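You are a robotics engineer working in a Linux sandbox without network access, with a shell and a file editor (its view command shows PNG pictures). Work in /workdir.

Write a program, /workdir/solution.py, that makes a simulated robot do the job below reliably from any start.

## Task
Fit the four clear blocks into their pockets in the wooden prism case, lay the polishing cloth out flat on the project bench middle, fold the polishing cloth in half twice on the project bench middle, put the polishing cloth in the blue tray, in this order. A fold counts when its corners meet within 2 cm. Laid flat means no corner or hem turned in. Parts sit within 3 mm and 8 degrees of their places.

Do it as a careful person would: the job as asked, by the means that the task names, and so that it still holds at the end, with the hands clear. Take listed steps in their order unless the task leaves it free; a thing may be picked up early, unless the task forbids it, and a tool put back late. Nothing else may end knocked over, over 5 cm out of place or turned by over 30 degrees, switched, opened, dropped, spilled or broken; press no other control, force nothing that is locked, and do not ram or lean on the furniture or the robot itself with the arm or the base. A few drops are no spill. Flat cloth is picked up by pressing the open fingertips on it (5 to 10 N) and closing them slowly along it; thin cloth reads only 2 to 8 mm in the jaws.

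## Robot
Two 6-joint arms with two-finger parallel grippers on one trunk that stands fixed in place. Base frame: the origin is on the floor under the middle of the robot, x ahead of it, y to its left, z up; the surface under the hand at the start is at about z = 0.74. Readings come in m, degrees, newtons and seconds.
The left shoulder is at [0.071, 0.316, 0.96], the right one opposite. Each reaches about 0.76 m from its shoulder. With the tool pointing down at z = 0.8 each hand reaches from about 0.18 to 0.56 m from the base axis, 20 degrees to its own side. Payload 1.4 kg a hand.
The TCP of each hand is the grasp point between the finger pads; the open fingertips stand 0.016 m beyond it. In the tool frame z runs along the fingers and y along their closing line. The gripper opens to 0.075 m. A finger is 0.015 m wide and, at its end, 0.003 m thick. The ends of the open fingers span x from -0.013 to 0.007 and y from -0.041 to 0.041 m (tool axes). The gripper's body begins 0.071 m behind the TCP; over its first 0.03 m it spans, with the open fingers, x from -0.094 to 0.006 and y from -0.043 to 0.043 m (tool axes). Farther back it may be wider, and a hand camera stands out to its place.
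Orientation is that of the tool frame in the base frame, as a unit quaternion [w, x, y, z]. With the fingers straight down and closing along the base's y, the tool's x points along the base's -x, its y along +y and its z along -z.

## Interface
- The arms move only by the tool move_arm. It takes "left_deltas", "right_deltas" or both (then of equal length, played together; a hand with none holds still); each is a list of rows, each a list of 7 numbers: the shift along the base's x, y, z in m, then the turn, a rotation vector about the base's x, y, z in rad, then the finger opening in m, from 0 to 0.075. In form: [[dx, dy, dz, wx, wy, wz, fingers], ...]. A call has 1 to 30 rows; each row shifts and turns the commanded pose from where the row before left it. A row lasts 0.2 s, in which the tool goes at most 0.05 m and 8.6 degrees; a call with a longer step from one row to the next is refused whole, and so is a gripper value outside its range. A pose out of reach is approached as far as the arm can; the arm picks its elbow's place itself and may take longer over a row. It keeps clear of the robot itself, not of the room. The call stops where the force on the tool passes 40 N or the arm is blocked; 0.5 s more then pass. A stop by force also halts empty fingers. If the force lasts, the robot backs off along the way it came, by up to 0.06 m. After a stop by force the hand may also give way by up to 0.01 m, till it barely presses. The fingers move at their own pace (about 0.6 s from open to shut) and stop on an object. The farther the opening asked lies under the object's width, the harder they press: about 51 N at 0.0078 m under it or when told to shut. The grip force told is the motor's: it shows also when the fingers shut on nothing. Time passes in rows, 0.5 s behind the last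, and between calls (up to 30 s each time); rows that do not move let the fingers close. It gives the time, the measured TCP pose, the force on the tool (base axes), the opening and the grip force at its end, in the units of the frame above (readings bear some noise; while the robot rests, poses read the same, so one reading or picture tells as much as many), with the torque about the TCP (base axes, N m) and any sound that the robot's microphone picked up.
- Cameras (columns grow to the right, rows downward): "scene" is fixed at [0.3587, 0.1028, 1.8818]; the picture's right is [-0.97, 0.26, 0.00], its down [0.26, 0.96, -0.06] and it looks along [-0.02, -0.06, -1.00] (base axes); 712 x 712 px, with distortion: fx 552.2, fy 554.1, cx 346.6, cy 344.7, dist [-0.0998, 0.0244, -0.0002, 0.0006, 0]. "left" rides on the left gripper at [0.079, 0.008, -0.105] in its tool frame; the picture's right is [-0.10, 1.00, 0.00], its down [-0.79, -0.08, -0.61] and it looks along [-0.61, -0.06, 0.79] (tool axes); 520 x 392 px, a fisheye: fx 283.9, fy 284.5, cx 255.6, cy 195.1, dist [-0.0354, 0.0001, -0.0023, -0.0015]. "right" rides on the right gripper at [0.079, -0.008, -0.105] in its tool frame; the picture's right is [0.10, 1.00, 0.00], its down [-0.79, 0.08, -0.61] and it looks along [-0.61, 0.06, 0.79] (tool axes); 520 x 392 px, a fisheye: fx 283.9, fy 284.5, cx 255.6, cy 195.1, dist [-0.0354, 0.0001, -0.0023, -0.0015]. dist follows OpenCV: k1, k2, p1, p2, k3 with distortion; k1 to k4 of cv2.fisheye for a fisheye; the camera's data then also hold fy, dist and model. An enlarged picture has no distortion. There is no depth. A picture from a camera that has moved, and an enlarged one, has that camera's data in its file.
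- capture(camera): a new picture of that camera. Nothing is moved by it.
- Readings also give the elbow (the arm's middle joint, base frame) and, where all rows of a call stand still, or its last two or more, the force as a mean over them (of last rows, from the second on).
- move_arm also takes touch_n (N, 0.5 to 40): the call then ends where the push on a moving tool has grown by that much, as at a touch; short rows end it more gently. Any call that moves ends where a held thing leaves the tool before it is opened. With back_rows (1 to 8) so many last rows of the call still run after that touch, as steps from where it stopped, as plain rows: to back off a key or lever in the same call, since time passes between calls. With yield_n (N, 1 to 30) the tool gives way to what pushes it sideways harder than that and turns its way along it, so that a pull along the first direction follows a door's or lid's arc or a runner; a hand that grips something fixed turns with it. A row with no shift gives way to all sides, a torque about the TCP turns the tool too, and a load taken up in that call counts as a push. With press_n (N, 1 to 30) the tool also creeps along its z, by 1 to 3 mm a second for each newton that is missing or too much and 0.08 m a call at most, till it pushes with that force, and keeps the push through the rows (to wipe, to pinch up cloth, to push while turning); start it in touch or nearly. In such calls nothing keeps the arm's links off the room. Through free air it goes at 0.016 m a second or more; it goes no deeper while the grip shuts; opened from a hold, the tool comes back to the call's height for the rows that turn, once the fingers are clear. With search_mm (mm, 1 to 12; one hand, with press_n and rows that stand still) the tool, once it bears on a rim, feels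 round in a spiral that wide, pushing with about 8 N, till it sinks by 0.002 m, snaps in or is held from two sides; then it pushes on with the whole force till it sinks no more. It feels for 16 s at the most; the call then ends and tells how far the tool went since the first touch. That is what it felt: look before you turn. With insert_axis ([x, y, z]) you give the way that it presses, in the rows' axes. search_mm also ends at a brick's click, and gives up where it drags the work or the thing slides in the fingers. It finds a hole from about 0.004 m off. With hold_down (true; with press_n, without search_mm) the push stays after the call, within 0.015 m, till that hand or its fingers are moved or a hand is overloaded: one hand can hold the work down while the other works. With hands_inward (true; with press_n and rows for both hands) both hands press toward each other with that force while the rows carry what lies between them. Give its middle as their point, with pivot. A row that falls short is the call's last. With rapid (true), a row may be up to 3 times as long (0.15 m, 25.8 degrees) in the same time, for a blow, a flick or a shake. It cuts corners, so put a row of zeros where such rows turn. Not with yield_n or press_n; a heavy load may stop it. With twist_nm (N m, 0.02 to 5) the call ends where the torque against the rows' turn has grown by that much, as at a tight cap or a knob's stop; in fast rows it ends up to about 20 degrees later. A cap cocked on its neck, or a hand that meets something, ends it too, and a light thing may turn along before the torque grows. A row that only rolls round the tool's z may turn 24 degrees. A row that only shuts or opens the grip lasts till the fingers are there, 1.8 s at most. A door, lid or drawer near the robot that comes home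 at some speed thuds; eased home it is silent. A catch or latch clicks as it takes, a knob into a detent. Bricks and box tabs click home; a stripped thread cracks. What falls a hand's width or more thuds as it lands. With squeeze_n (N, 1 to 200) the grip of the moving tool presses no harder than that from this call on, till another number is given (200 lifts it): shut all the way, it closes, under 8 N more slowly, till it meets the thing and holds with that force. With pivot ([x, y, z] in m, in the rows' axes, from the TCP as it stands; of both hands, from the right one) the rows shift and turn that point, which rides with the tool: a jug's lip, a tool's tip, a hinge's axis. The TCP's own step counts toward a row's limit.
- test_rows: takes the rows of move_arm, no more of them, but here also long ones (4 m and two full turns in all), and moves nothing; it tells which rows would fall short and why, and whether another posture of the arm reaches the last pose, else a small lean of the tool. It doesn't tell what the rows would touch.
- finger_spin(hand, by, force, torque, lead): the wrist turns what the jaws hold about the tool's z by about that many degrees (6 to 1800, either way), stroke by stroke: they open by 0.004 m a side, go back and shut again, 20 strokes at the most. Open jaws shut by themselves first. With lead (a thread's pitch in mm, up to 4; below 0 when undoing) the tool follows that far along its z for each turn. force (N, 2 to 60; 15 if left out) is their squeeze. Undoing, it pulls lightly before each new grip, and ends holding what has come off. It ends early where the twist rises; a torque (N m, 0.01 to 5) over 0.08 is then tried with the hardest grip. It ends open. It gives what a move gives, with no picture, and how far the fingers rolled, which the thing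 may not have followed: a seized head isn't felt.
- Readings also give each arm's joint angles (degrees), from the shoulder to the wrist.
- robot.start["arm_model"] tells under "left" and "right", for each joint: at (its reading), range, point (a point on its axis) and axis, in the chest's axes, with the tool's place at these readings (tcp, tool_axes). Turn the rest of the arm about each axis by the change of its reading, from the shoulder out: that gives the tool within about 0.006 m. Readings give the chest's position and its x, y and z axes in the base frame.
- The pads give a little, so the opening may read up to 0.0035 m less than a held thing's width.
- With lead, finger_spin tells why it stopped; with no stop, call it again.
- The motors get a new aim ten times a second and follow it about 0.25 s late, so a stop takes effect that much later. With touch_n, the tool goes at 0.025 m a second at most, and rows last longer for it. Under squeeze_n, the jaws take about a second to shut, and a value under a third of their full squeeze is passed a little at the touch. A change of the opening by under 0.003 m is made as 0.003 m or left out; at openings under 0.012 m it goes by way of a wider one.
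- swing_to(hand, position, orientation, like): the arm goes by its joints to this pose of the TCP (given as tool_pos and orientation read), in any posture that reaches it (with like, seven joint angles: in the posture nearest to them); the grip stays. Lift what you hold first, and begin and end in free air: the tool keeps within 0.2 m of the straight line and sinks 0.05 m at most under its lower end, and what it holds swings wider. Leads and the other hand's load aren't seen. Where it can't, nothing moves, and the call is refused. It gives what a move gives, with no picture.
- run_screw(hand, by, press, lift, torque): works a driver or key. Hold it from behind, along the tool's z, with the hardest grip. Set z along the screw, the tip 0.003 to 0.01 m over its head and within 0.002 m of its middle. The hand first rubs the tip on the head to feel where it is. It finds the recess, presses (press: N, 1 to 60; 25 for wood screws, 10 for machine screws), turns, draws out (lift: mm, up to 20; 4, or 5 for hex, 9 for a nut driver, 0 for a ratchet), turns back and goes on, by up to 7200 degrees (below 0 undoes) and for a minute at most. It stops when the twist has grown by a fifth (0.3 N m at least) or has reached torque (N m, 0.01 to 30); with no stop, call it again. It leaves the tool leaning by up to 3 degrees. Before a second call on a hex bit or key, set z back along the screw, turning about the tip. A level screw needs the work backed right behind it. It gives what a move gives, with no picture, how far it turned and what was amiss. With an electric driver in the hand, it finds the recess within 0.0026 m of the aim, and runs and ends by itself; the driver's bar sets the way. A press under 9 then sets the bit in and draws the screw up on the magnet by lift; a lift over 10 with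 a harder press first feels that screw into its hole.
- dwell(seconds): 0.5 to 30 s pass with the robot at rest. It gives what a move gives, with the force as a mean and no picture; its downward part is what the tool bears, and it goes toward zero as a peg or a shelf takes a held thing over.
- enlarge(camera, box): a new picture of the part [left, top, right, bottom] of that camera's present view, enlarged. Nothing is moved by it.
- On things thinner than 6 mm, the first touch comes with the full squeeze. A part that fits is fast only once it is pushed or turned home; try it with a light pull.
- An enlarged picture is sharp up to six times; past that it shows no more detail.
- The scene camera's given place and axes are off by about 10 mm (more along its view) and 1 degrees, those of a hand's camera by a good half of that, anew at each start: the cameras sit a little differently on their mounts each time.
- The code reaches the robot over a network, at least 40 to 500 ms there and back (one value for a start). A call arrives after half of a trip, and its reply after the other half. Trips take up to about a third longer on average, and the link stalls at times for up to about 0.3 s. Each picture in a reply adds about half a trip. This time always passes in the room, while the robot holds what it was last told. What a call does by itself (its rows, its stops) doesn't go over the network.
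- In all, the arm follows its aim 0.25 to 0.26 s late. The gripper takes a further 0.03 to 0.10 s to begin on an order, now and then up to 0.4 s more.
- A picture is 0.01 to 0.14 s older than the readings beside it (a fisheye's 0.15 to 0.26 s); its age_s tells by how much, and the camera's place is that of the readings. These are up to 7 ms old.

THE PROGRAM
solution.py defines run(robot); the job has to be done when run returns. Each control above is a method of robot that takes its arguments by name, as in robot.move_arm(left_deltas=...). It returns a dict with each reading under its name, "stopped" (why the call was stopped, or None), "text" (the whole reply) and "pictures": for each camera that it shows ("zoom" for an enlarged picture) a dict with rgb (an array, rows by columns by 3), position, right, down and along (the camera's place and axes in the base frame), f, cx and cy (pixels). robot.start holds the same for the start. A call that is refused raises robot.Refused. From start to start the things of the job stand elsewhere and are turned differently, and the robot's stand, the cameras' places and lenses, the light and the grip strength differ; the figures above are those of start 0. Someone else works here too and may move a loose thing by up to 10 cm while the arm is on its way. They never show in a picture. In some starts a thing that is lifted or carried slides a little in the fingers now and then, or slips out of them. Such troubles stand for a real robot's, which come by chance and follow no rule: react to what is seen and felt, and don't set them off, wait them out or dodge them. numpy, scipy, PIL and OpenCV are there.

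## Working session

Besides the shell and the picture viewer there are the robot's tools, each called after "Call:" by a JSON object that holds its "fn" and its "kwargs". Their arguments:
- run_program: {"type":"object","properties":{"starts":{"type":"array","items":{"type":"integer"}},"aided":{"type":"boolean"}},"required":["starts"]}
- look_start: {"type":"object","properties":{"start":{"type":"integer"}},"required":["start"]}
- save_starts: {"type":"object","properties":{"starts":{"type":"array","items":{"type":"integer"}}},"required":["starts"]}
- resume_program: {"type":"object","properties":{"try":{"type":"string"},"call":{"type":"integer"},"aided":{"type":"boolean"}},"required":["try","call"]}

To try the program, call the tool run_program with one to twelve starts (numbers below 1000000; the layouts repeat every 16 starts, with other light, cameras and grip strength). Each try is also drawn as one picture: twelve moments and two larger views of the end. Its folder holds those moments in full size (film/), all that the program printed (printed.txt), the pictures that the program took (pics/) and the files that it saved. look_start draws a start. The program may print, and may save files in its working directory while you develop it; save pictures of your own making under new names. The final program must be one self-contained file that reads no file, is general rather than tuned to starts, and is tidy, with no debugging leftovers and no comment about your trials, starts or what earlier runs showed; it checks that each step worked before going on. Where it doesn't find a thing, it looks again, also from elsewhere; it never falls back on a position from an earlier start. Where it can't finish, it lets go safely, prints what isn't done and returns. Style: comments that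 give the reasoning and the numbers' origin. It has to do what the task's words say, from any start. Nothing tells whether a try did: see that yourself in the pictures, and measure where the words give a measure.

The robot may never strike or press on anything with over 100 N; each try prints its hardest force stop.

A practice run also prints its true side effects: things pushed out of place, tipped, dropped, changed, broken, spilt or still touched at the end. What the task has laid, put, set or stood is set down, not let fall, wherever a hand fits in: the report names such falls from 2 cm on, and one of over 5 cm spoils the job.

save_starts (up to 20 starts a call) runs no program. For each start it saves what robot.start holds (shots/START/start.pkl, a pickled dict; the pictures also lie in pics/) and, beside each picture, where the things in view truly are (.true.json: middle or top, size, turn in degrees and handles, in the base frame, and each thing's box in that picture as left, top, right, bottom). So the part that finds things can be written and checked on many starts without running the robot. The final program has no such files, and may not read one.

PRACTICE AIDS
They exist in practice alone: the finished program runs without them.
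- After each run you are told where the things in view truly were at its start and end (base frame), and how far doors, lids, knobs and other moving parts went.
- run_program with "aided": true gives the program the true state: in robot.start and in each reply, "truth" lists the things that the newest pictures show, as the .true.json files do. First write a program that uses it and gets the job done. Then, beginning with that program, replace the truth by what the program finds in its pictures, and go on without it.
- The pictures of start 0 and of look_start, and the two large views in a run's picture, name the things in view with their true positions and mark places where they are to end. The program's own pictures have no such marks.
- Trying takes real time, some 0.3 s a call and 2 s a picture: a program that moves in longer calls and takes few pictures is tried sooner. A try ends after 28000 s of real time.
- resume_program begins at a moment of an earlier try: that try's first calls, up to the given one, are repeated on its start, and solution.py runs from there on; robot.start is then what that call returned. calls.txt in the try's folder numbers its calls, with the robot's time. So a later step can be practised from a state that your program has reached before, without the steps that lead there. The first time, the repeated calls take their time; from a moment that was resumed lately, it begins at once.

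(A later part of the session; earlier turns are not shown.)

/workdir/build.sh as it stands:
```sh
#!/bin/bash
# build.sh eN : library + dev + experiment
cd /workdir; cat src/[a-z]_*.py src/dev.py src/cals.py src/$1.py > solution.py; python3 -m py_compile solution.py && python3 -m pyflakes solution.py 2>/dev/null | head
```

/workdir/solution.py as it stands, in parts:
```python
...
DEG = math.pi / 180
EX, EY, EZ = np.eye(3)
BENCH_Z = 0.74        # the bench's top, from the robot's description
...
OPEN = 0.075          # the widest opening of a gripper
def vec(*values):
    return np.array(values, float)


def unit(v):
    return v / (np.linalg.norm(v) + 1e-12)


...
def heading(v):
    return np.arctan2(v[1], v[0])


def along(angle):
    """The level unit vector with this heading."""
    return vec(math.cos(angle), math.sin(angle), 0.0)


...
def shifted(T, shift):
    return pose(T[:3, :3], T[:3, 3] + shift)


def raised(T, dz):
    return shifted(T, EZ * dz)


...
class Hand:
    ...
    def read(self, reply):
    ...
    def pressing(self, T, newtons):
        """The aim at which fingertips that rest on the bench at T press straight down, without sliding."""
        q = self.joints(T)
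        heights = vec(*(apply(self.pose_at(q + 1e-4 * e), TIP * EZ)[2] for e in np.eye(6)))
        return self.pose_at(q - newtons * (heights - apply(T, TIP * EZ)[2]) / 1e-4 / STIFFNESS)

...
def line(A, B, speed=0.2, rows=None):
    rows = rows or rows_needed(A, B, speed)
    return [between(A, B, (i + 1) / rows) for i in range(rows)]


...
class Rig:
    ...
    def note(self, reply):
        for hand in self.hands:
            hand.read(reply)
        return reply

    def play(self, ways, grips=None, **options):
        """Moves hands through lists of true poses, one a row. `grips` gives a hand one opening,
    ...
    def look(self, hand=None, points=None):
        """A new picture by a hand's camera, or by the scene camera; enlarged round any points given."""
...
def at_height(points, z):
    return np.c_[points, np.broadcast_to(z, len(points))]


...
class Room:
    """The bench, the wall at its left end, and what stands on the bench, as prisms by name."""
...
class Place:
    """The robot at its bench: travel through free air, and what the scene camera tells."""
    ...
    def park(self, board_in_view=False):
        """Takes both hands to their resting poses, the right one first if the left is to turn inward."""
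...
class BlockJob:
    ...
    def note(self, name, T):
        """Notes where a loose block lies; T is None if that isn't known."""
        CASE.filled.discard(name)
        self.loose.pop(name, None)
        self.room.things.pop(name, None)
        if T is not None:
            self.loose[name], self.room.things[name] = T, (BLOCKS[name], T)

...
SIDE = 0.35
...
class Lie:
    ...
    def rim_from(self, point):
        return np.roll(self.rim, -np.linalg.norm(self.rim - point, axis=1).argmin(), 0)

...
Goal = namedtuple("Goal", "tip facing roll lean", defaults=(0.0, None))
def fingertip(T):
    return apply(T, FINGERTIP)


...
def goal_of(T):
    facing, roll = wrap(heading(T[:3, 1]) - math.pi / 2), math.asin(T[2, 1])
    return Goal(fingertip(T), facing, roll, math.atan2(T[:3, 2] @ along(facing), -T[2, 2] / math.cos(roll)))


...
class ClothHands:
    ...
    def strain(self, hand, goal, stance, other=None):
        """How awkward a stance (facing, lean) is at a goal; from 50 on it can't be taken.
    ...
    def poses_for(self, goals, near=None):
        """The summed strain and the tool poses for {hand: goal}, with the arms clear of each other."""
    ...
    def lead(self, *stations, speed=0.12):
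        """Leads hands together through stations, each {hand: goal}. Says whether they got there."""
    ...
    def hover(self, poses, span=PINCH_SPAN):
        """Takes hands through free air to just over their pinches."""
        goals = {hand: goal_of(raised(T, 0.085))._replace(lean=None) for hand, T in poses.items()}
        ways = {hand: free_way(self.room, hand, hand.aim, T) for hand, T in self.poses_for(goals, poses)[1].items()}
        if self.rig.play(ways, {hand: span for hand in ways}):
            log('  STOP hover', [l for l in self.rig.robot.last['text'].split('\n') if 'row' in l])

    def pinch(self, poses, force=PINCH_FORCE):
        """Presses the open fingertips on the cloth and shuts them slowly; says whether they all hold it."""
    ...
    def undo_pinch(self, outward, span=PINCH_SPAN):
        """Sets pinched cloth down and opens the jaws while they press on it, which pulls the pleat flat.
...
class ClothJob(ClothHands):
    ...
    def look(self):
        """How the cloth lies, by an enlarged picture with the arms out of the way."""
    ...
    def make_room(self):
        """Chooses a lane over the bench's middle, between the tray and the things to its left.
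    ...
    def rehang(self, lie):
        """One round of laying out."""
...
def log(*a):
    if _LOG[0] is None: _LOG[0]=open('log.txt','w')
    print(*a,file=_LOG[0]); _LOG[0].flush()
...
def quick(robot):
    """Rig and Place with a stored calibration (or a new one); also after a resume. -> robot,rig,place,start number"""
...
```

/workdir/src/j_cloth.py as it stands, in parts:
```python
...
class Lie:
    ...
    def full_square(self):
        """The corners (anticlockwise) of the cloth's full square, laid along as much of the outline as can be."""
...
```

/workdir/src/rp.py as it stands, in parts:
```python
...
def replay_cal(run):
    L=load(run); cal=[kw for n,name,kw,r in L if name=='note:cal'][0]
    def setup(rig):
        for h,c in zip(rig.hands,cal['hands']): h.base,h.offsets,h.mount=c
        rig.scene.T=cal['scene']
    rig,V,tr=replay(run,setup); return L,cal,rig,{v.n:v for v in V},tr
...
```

View /workdir/v/a.png

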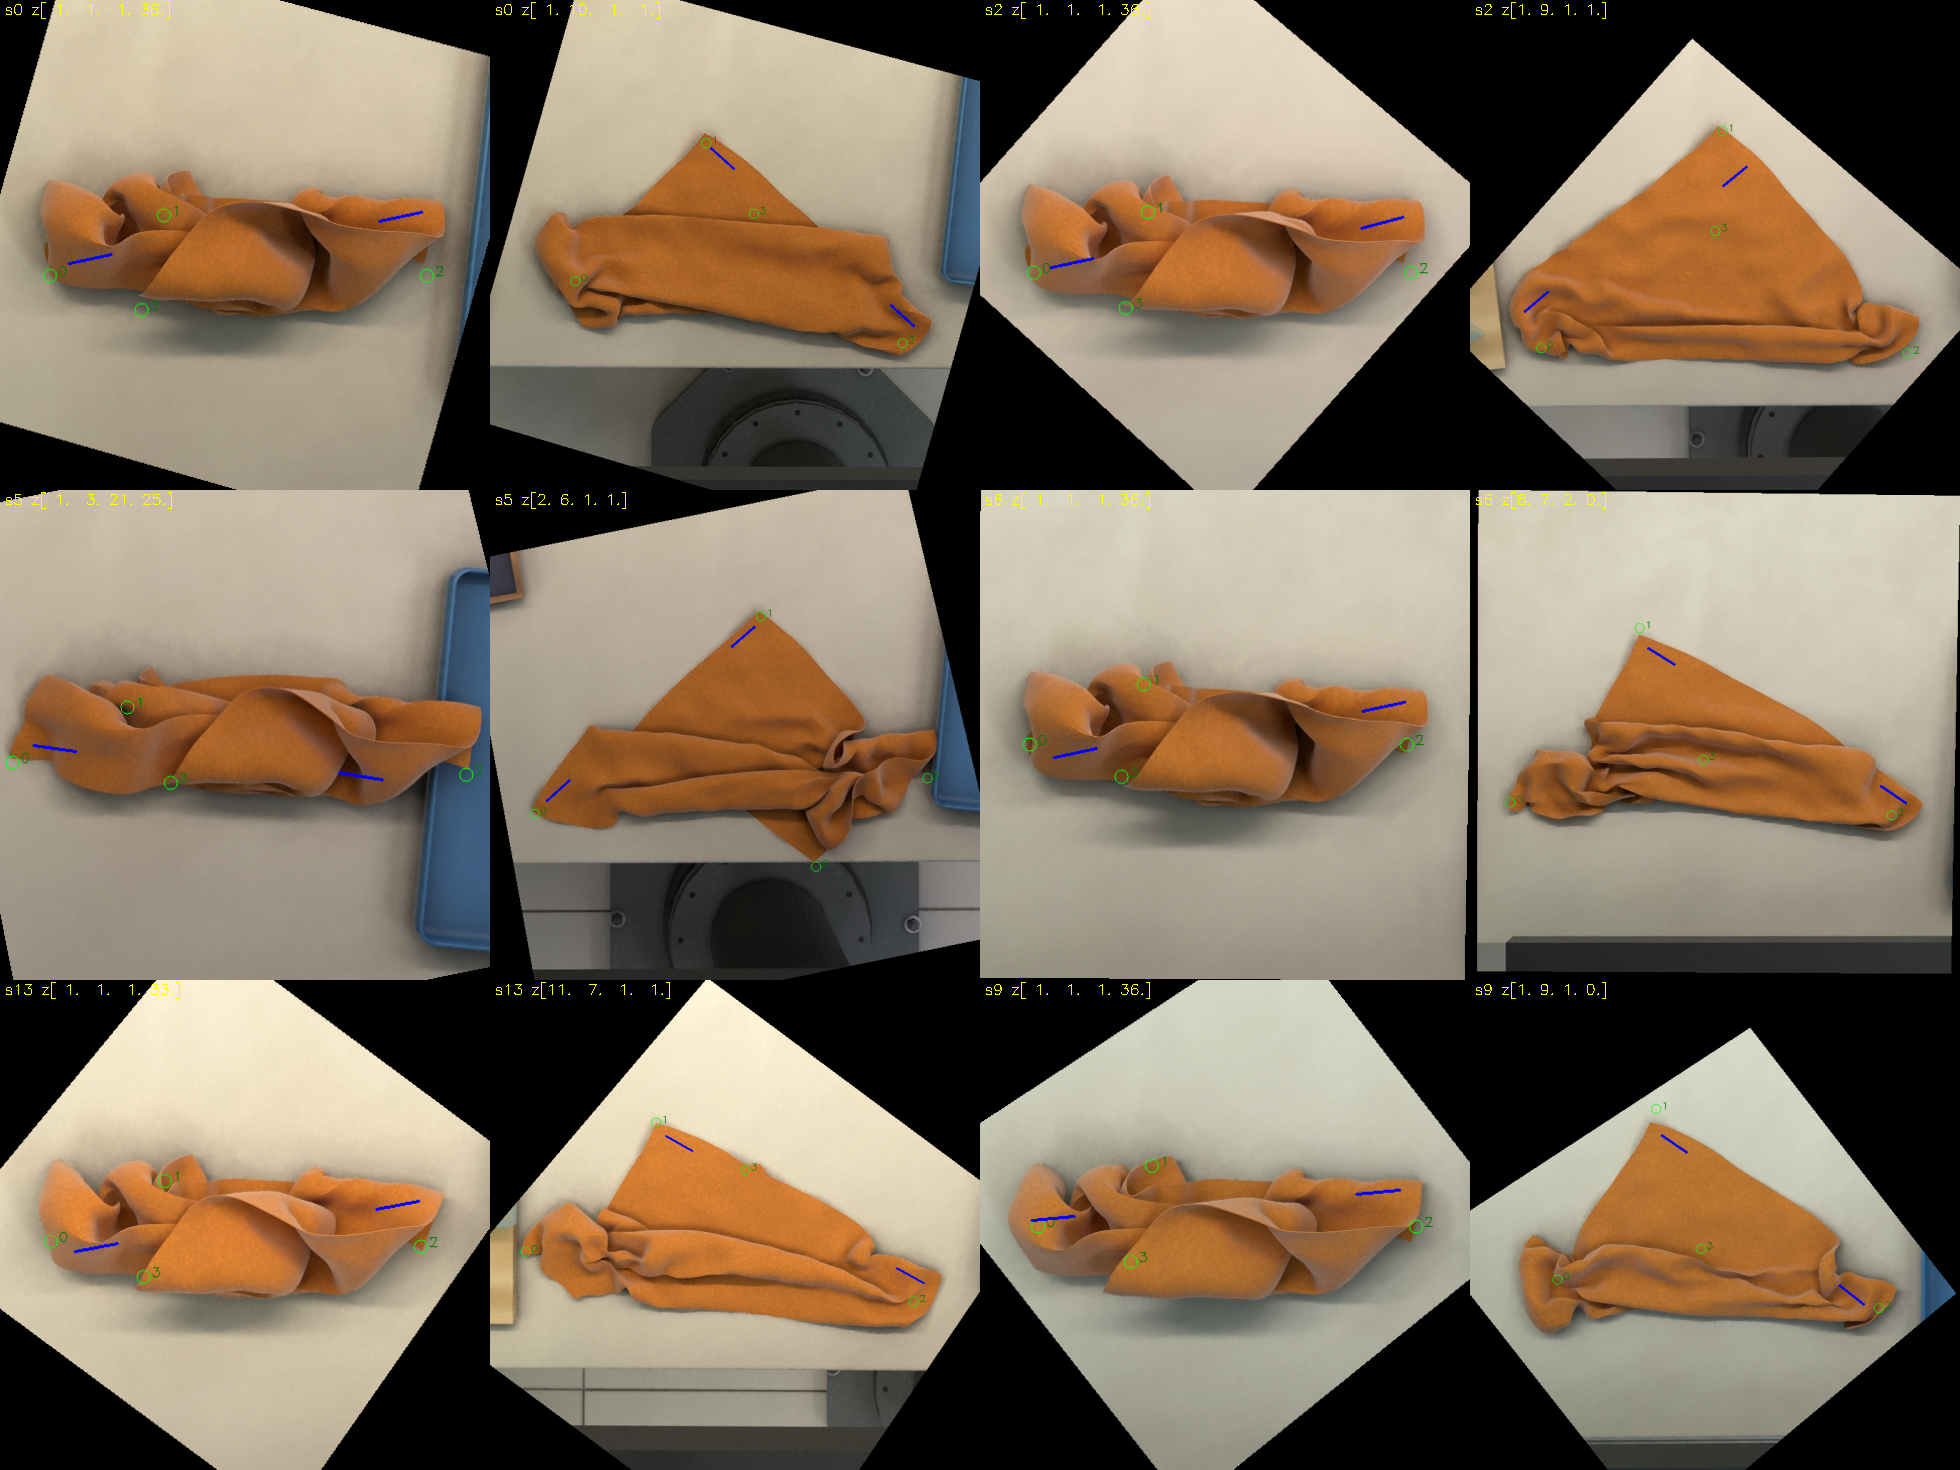

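```bash
cd /workdir; cat > src/e33.py <<'E'
class Exp(ClothJob):
    def corner_log(self,tag,hand,k,outward,ref=None):
        if hand is not None: self.rig.look(hand)
        C=np.array(self.rig.robot.truth['polishing cloth']['own_corners'])[k]-self.off
        ref=fingertip(hand.at) if ref is None else ref; d=C-ref
        log('     ',self.rig.robot.n,tag,'corner',k,(vec(d@outward,d@np.cross(EZ,outward),d[2])*1e3).round(),'' if hand is None else hand.opening)
    def stance_for(self,tip,outward,marks,roll_axis=False):
        """marks: (out,z,tilt share)"""
        self.facing_play=10*DEG; best=(1e9,)
        for hand in self.rig.hands:
            for sense in (1,-1):
                for df in (0,-15,15):
                    facing=heading(outward)+(sense<0)*math.pi+df*DEG
                    for tilt in (35,22,10):
                        for lean in np.arange(-20,46,8)*DEG:
                            goals=[Goal(tip+outward*o+EZ*z,facing,0.0,lean+sense*tilt*DEG*t) for o,z,t in marks]
                            c=self.strain(hand,goals[0],goals[0][1::2])
                            if c>50 or c>best[0]: continue
                            c+=sum(self.strain(hand,g,g[1::2]) for g in goals[1:])/2+(35-tilt)/8+(lean/(40*DEG))**2+abs(df)/10
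                            if c<best[0]: best=(c,hand,goals,tilt)
        return best
    def lift(self,lie,corner,foot,outward,k,v):
        g=np.linalg.norm(corner-foot); back=min(g,0.02)
        inset,marks={0:(0.015,[(-.01,.05,1),(-.04,.022,1),(-.075,.010,1),(-.05,.03,1),(back,.02,1),(back,.006,0)]),
                     1:(0.045,[(-.03,.11,0),(-.05,.075,0),(-.12,.012,0),(-.09,.04,1),(back,.025,1),(back,.006,0)]),
                     2:(0.022,[(-.06,.07,.7),(-.10,.035,.7),(-.16,.018,.7),(-.12,.06,1),(back,.025,1),(back,.006,0)]),
                     3:(0.028,[(-.02,.07,0),(-.02,.07,1),(-.015,.06,1),(0,.04,1),(back,.025,1),(back,.006,0)])}[v]
        tip=foot-outward*inset
        best=self.stance_for(tip,outward,[(0,0,0)]+marks)
        if best[0]>45: log('  no stance',best[0]); return
        c,hand,goals,tilt=best
        log('  lift v',v,hand.side,round(c,1),'tilt',tilt,'facing',round(goals[0].facing/DEG),'lean',round(goals[0].lean/DEG))
        poses=self.poses_for({hand:goals[0]})[1]; self.rig.robot.note('pair',G=list(poses.values()))
        self.hover(poses)
        if self.pinch(poses):
            self.lead({hand:goals[1]}); self.corner_log('top',hand,k,outward)
            if v==1:
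                T=hand.aim; rows=[[0,0,dz,0,0,0,0.0] for dz in (.07,-.07,.07,-.07,.07,-.07)]
                self.rig.note(self.rig.robot.move_arm(**{hand.side+'_deltas':rows},rapid=True))
                if self.rig.robot.last['stopped']: log('   shake',self.rig.robot.last['stopped']); hand.command,hand.aim,hand.lead=hand.reading,hand.at,np.zeros(6)
                self.corner_log('shaken',hand,k,outward)
            self.lead({hand:goals[2]},{hand:goals[3]},speed=0.08); self.corner_log('swept',hand,k,outward)
            self.lead({hand:goals[4]},{hand:goals[5]}); self.corner_log('back',hand,k,outward)
            self.lead({hand:goals[6]})
        self.undo_pinch({hand:np.zeros(3)})
    def iron(self,lie,corner,foot,outward,pin):
        g=np.linalg.norm(corner-foot); tip=foot-outward*np.clip(g+0.008,0.03,0.04); self.facing_play=8*DEG
        opts=[]
        for hand in self.rig.hands:
            for turned in (1,-1):
                st=[{hand:Goal(tip+outward*o,heading(outward)+turned*math.pi/2)} for o in (0,0.035+g)]
                opts.append((sum(self.poses_for(s)[0] for s in st),hand,st[0][hand]))
        c,hand,goal=min(opts,key=lambda o:o[0])
        log('  iron',hand.side,round(c,1),'pin',pin)
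        if c>45: return
        goals={hand:goal}; other=self.right if hand is self.left else self.left
        if pin:
            spot=at_height([lie.middle],BENCH_Z)[0]-outward*0.04; goals[other]=Goal(spot,heading(spot-other.shoulder))
            if self.poses_for(goals)[0]>40: del goals[other]; log('   no pin')
        poses=self.poses_for(goals)[1]; self.rig.robot.note('pair',G=[poses[hand]])
        self.hover(poses,0.014)
        self.lead({h:goal_of(raised(T,0.035)) for h,T in poses.items()},{h:goal_of(raised(T,0.016)) for h,T in poses.items()})
        T=poses[hand]; across=T[:3,1]*np.sign(T[:3,1]@outward)*vec(1,1,0)
        n=int(g/0.012)+1; jaws=np.r_[[0.014]*5,np.linspace(0.014,OPEN,8)[1:],[OPEN]*(n+5)]
        steps=[shifted(T,across*(o-0.014)/2) for o in jaws[4:12]]; steps+=[shifted(steps[-1],outward*g*(i+1)/n) for i in range(n)]
        ways={hand:line(hand.aim,T,rows=2)+line(T,hand.pressing(T,7),rows=3)+[hand.pressing(s,7) for s in steps[1:]]+[hand.pressing(steps[-1],7)]+line(steps[-1],raised(steps[-1],0.04),rows=4)}
        grips={hand:jaws}
        if other in poses:
            P=poses[other]; ways[other]=line(other.aim,P,rows=2)+line(P,other.pressing(P,7),rows=3)+[other.pressing(P,7)]*(8+n)+line(P,raised(P,0.04),rows=4); grips[other]=np.r_[0.03,0.045,[0.06]*(len(jaws)-2)]
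        if self.rig.play(ways,grips): log('  STOP iron',self.rig.robot.last['stopped'])
    def go(self,s):
        for i in range(5):
            self.tag=f'r{i}'; lie=self.look()
            if lie.share>0.85: break
            self.rehang(lie)
        tries=[0]*4; count=s
        for rnd in range(7):
            Q=lie.full_square(); C=np.array(self.rig.robot.truth['polishing cloth']['own_corners']); gaps=cdist(Q,lie.rim).min(1)
            ks=linear_sum_assignment(cdist(Q,C[:,:2]))[1]
            if rnd==0:
                good=[i for i in range(4) if gaps[i]<0.008]; self.off=at_height([np.mean([C[ks[i],:2]-Q[i] for i in good],0)],0)[0] if good else np.zeros(3); log('off',self.off)
            did=False
            for i in range(4):
                corner=at_height(Q[i:i+1],BENCH_Z)[0]; foot=at_height([lie.rim_from(Q[i])[0]],BENCH_Z)[0]; k=ks[i]
                outward=unit(corner-foot+0.012*at_height([unit(Q[i]-Q.mean(0))],0)[0])
                if gaps[i]<0.012 and not tries[k]: continue
                self.corner_log(f'gap {gaps[i]*1e3:.0f} at {Q[i].round(2)} try {tries[k]}',None,k,outward,foot)
                if gaps[i]<0.012: continue
                if tries[k]%2==0: self.iron(lie,corner,foot,outward,s%2)
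                else: self.lift(lie,corner,foot,outward,k,count%4); count+=1
                tries[k]+=1; did=True; self.place.park()
            if not did: break
            self.tag=f'm{rnd}'; lie=self.look()
def run(robot):
    global LANE
    LANE=SIDE+0.08
    robot,rig,place,s=quick(robot); job=Exp(place)
    try:
        job.make_room(); job.near-=0.015
        job.go(s)
    except Exception:
        import traceback; log(traceback.format_exc())
    log('end',robot.n,_tm.time()-robot.t0)
E
./build.sh e33; python3 - <<'E'
import ast; ast.parse(open('/workdir/solution.py').read())
E
cd src; cat > z13.py <<'E'
from cm import *
exec(open('e33.py').read())
L,cal,rig,V,tr=replay_cal('/workdir/runs/043_start0')
pl=Place.__new__(Place); pl.rig=rig; pl.room=Room(cal['front'],cal['left']); job=Exp(pl)
for tip,a in (((0.58,-0.03),-45),((0.58,0.05),-45),((0.58,0.3),45),((0.3,0.3),135),((0.3,0.0),-135)):
    t=time.time(); b=job.stance_for(vec(*tip,BENCH_Z),along(a*DEG),[(0,0,0),(-.01,.05,1),(-.04,.022,1),(-.075,.010,1),(-.05,.03,1),(.02,.02,1),(.02,.006,0)])
    print(tip,round(b[0],1),b[1].side,b[3],b[2][0].facing/DEG,b[2][0].lean/DEG,time.time()-t)
E
python3 z13.py
```

```text
(0.58, -0.03) 5.6 left 10 -45.0 36.0 0.6512506008148193
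(0.58, 0.05) 4.1 left 10 -45.0 28.0 0.6546370983123779
(0.58, 0.3) 1.9 left 22 45.0 20.0 1.0302953720092773
(0.3, 0.3) 0.4 left 35 315.0 4.0 1.0065898895263672
(0.3, 0.0) 0.3 left 35 45.0 4.0 1.774785041809082
```

Call:
{"fn": "run_program", "kwargs": {"starts": [0,2,3,9,10,12], "aided": true}}

```text
start 0: the program ran to its end; ended at 399 s after 146 calls; force stops 1, the hardest at 40 N; side effects: cloth tray was pushed out of place; picture: runs/044_start0/film.png
truly, at the start (base frame, m): wooden prism case middle [0.608, 0.378, 0.75], turned 172.0 degrees; triangular prism middle [0.346, 0.395, 0.765], turned -70.0 degrees; half-round block middle [0.266, 0.523, 0.754], turned -86.0 degrees; oblong block middle [0.436, 0.367, 0.765], turned -126.0 degrees; round block middle [0.458, 0.475, 0.759], turned -96.0 degrees; polishing cloth middle [0.446, 0.063, 0.764], its own corners [[0.435, 0.18, 0.741], [0.477, 0.101, 0.741], [0.435, -0.082, 0.741], [0.411, 0.116, 0.776]], 17% lying open; cloth tray top [0.451, -0.242, 0.744], turned -96.0 degrees; prism board middle [0.369, 0.438, 0.746], turned -90.0 degrees; blue tray middle [0.451, -0.242, 0.752], turned -96.0 degrees
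truly, at the end (base frame, m): wooden prism case middle [0.616, 0.437, 0.75], turned -177.0 degrees; triangular prism middle [0.346, 0.395, 0.765], turned -70.0 degrees; half-round block middle [0.266, 0.523, 0.754], turned -86.0 degrees; oblong block middle [0.436, 0.367, 0.765], turned -126.0 degrees; round block middle [0.458, 0.475, 0.759], turned -96.0 degrees; polishing cloth middle [0.519, 0.022, 0.746], its own corners [[0.32, 0.131, 0.751], [0.647, 0.177, 0.747], [0.679, -0.045, 0.741], [0.439, -0.17, 0.765]], 75% lying open; project bench middle top [0.49, 0.108, 0.74], turned -90.0 degrees; cloth tray top [0.444, -0.3, 0.744], turned -91.0 degrees; prism board middle [0.369, 0.438, 0.746], turned -90.0 degrees

start 2: the program ran to its end; ended at 672 s after 206 calls; force stops 0; side effects: none; picture: runs/044_start2/film.png
truly, at the start (base frame, m): wooden prism case middle [0.528, 0.671, 0.75], turned -106.0 degrees; triangular prism middle [0.285, 0.493, 0.765], turned -63.0 degrees; half-round block middle [0.293, 0.572, 0.765], turned 27.0 degrees; oblong block middle [0.346, 0.498, 0.765], turned -91.0 degrees; round block middle [0.369, 0.593, 0.765], turned 111.0 degrees; polishing cloth middle [0.396, 0.213, 0.764], its own corners [[0.385, 0.33, 0.741], [0.427, 0.251, 0.741], [0.385, 0.068, 0.741], [0.361, 0.266, 0.776]], 17% lying open; project bench middle top [0.44, 0.258, 0.74], turned -90.0 degrees; cloth tray top [0.411, -0.144, 0.744], turned -91.0 degrees; prism board middle [0.303, 0.538, 0.746], turned -83.0 degrees; blue tray middle [0.411, -0.144, 0.752], turned -91.0 degrees
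truly, at the end (base frame, m): wooden prism case middle [0.528, 0.671, 0.75], turned -106.0 degrees; triangular prism middle [0.285, 0.493, 0.765], turned -63.0 degrees; half-round block middle [0.293, 0.572, 0.765], turned 27.0 degrees; oblong block middle [0.346, 0.498, 0.765], turned -91.0 degrees; round block middle [0.369, 0.593, 0.765], turned 111.0 degrees; polishing cloth middle [0.494, 0.172, 0.749], its own corners [[0.282, 0.116, 0.747], [0.488, 0.383, 0.749], [0.616, 0.271, 0.743], [0.518, 0.061, 0.741]], 61% lying open; project bench middle top [0.44, 0.258, 0.74], turned -90.0 degrees; cloth tray top [0.396, -0.172, 0.744], turned -83.0 degrees; prism board middle [0.303, 0.538, 0.746], turned -83.0 degrees

start 3: the program ran to its end; ended at 622 s after 213 calls; force stops 3, the hardest at 42 N; side effects: cloth tray was pushed out of place; cloth tub was pushed out of place; cloth tub was dropped, not set down; picture: runs/044_start3/film.png
truly, at the start (base frame, m): wooden prism case middle [0.478, 0.462, 0.75], turned -102.0 degrees; triangular prism middle [0.244, 0.5, 0.765], turned -72.0 degrees; half-round block middle [0.33, 0.569, 0.765], turned -129.0 degrees; oblong block middle [0.162, 0.577, 0.754], turned -91.0 degrees; round block middle [0.332, 0.5, 0.765], turned -171.0 degrees; polishing cloth middle [0.346, 0.163, 0.764], its own corners [[0.335, 0.28, 0.741], [0.377, 0.201, 0.741], [0.335, 0.018, 0.741], [0.311, 0.216, 0.776]], 17% lying open; project bench middle top [0.39, 0.208, 0.74], turned -90.0 degrees; cloth tray top [0.33, -0.138, 0.744], turned -86.0 degrees; blue tray middle [0.33, -0.138, 0.752], turned -86.0 degrees; prism board middle [0.268, 0.542, 0.746], turned -92.0 degrees
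truly, at the end (base frame, m): wooden prism case middle [0.4, 0.526, 0.75], turned -98.0 degrees; triangular prism middle [0.23, 0.508, 0.765], turned -77.0 degrees; half-round block middle [0.312, 0.57, 0.765], turned -132.0 degrees; oblong block middle [0.162, 0.577, 0.754], turned -91.0 degrees; round block middle [0.303, 0.504, 0.765], turned -176.0 degrees; polishing cloth middle [0.368, -0.247, 0.75], its own corners [[0.303, -0.071, 0.764], [0.562, -0.186, 0.742], [0.365, -0.424, 0.692], [0.288, -0.3, 0.75]], 51% lying open; project bench middle top [0.39, 0.208, 0.74], turned -90.0 degrees; cloth tray top [0.169, -0.239, 0.744], turned -108.0 degrees; prism board middle [0.256, 0.548, 0.746], turned -98.0 degrees; blue tray middle [0.169, -0.239, 0.752], turned -108.0 degrees

start 9: the program ran to its end; ended at 783 s after 247 calls; force stops 0; side effects: cloth tub was pushed out of place; picture: runs/044_start9/film.png
truly, at the start (base frame, m): wooden prism case middle [0.45, 0.683, 0.75], turned -87.0 degrees; triangular prism middle [0.246, 0.545, 0.765], turned -70.0 degrees; half-round block middle [0.211, 0.679, 0.765], turned -20.0 degrees; oblong block middle [0.307, 0.543, 0.765], turned -98.0 degrees; round block middle [0.287, 0.654, 0.765], turned 90.0 degrees; polishing cloth middle [0.346, 0.213, 0.764], its own corners [[0.335, 0.33, 0.741], [0.377, 0.251, 0.741], [0.335, 0.068, 0.741], [0.311, 0.266, 0.776]], 17% lying open; project bench middle top [0.39, 0.258, 0.74], turned -90.0 degrees; cloth tray top [0.309, -0.127, 0.744], turned -91.0 degrees; prism board middle [0.269, 0.588, 0.746], turned -90.0 degrees; blue tray middle [0.309, -0.127, 0.752], turned -91.0 degrees
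truly, at the end (base frame, m): wooden prism case middle [0.45, 0.683, 0.75], turned -87.0 degrees; triangular prism middle [0.246, 0.545, 0.765], turned -70.0 degrees; half-round block middle [0.211, 0.679, 0.765], turned -20.0 degrees; oblong block middle [0.307, 0.543, 0.765], turned -98.0 degrees; round block middle [0.287, 0.654, 0.765], turned 90.0 degrees; polishing cloth middle [0.58, -0.036, 0.746], its own corners [[0.401, -0.034, 0.777], [0.592, 0.204, 0.743], [0.652, -0.111, 0.741], [0.574, -0.251, 0.742]], 64% lying open; project bench middle top [0.39, 0.258, 0.74], turned -90.0 degrees; cloth tray top [0.292, -0.169, 0.744], turned -90.0 degrees; prism board middle [0.269, 0.588, 0.746], turned -90.0 degrees

start 10: the program ran to its end; ended at 468 s after 182 calls; force stops 1, the hardest at 40 N; side effects: cloth tray was pushed out of place; picture: runs/044_start10/film.png
truly, at the start (base frame, m): wooden prism case middle [0.568, 0.445, 0.75], turned -100.0 degrees; triangular prism middle [0.346, 0.395, 0.765], turned -70.0 degrees; half-round block middle [0.263, 0.474, 0.754], turned -98.0 degrees; oblong block middle [0.439, 0.54, 0.762], turned -99.0 degrees; round block middle [0.36, 0.483, 0.765], turned 114.0 degrees; polishing cloth middle [0.446, 0.065, 0.765], its own corners [[0.435, 0.18, 0.741], [0.478, 0.101, 0.741], [0.422, -0.059, 0.752], [0.41, 0.115, 0.773]], 16% lying open; project bench middle top [0.49, 0.108, 0.74], turned -90.0 degrees; cloth tray top [0.417, -0.199, 0.744], turned -93.0 degrees; prism board middle [0.369, 0.438, 0.746], turned -90.0 degrees; blue tray middle [0.417, -0.199, 0.752], turned -93.0 degrees
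truly, at the end (base frame, m): wooden prism case middle [0.561, 0.49, 0.75], turned -97.0 degrees; triangular prism middle [0.346, 0.395, 0.765], turned -70.0 degrees; half-round block middle [0.263, 0.474, 0.754], turned -98.0 degrees; oblong block middle [0.439, 0.54, 0.762], turned -99.0 degrees; round block middle [0.36, 0.483, 0.765], turned 114.0 degrees; polishing cloth middle [0.533, 0.17, 0.743], its own corners [[0.312, 0.268, 0.749], [0.635, 0.366, 0.755], [0.688, 0.048, 0.741], [0.441, -0.049, 0.741]], 87% lying open; project bench middle top [0.49, 0.108, 0.74], turned -90.0 degrees; cloth tray top [0.417, -0.273, 0.744], turned -90.0 degrees; prism board middle [0.369, 0.438, 0.746], turned -90.0 degrees; blue tray middle [0.417, -0.273, 0.752], turned -90.0 degrees

start 12: the program ran to its end; ended at 346 s after 127 calls; force stops 0; side effects: cloth tray was pushed out of place; picture: runs/044_start12/film.png
truly, at the start (base frame, m): wooden prism case middle [0.515, 0.494, 0.75], turned 67.0 degrees; triangular prism middle [0.356, 0.711, 0.753], turned 7.0 degrees; half-round block middle [0.271, 0.621, 0.765], turned 178.0 degrees; oblong block middle [0.231, 0.68, 0.761], turned 2.0 degrees; round block middle [0.354, 0.633, 0.765], turned -90.0 degrees; polishing cloth middle [0.395, 0.214, 0.766], its own corners [[0.385, 0.33, 0.741], [0.428, 0.251, 0.741], [0.391, 0.075, 0.745], [0.36, 0.265, 0.772]], 16% lying open; project bench middle top [0.44, 0.258, 0.74], turned -90.0 degrees; cloth tray top [0.371, -0.008, 0.744], turned -89.0 degrees; blue tray middle [0.371, -0.008, 0.752], turned -89.0 degrees; prism board middle [0.319, 0.588, 0.746], turned -90.0 degrees
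truly, at the end (base frame, m): wooden prism case middle [0.515, 0.494, 0.75], turned 67.0 degrees; triangular prism middle [0.356, 0.711, 0.753], turned 7.0 degrees; half-round block middle [0.271, 0.621, 0.765], turned 178.0 degrees; oblong block middle [0.231, 0.68, 0.761], turned 2.0 degrees; round block middle [0.354, 0.633, 0.765], turned -90.0 degrees; polishing cloth middle [0.433, 0.114, 0.742], its own corners [[0.199, 0.208, 0.742], [0.527, 0.342, 0.745], [0.663, 0.028, 0.741], [0.343, -0.111, 0.754]], 97% lying open; project bench middle top [0.44, 0.258, 0.74], turned -90.0 degrees; cloth tray top [0.394, -0.263, 0.744], turned -75.0 degrees; prism board middle [0.319, 0.588, 0.746], turned -90.0 degrees; blue tray middle [0.394, -0.263, 0.752], turned -75.0 degrees
```

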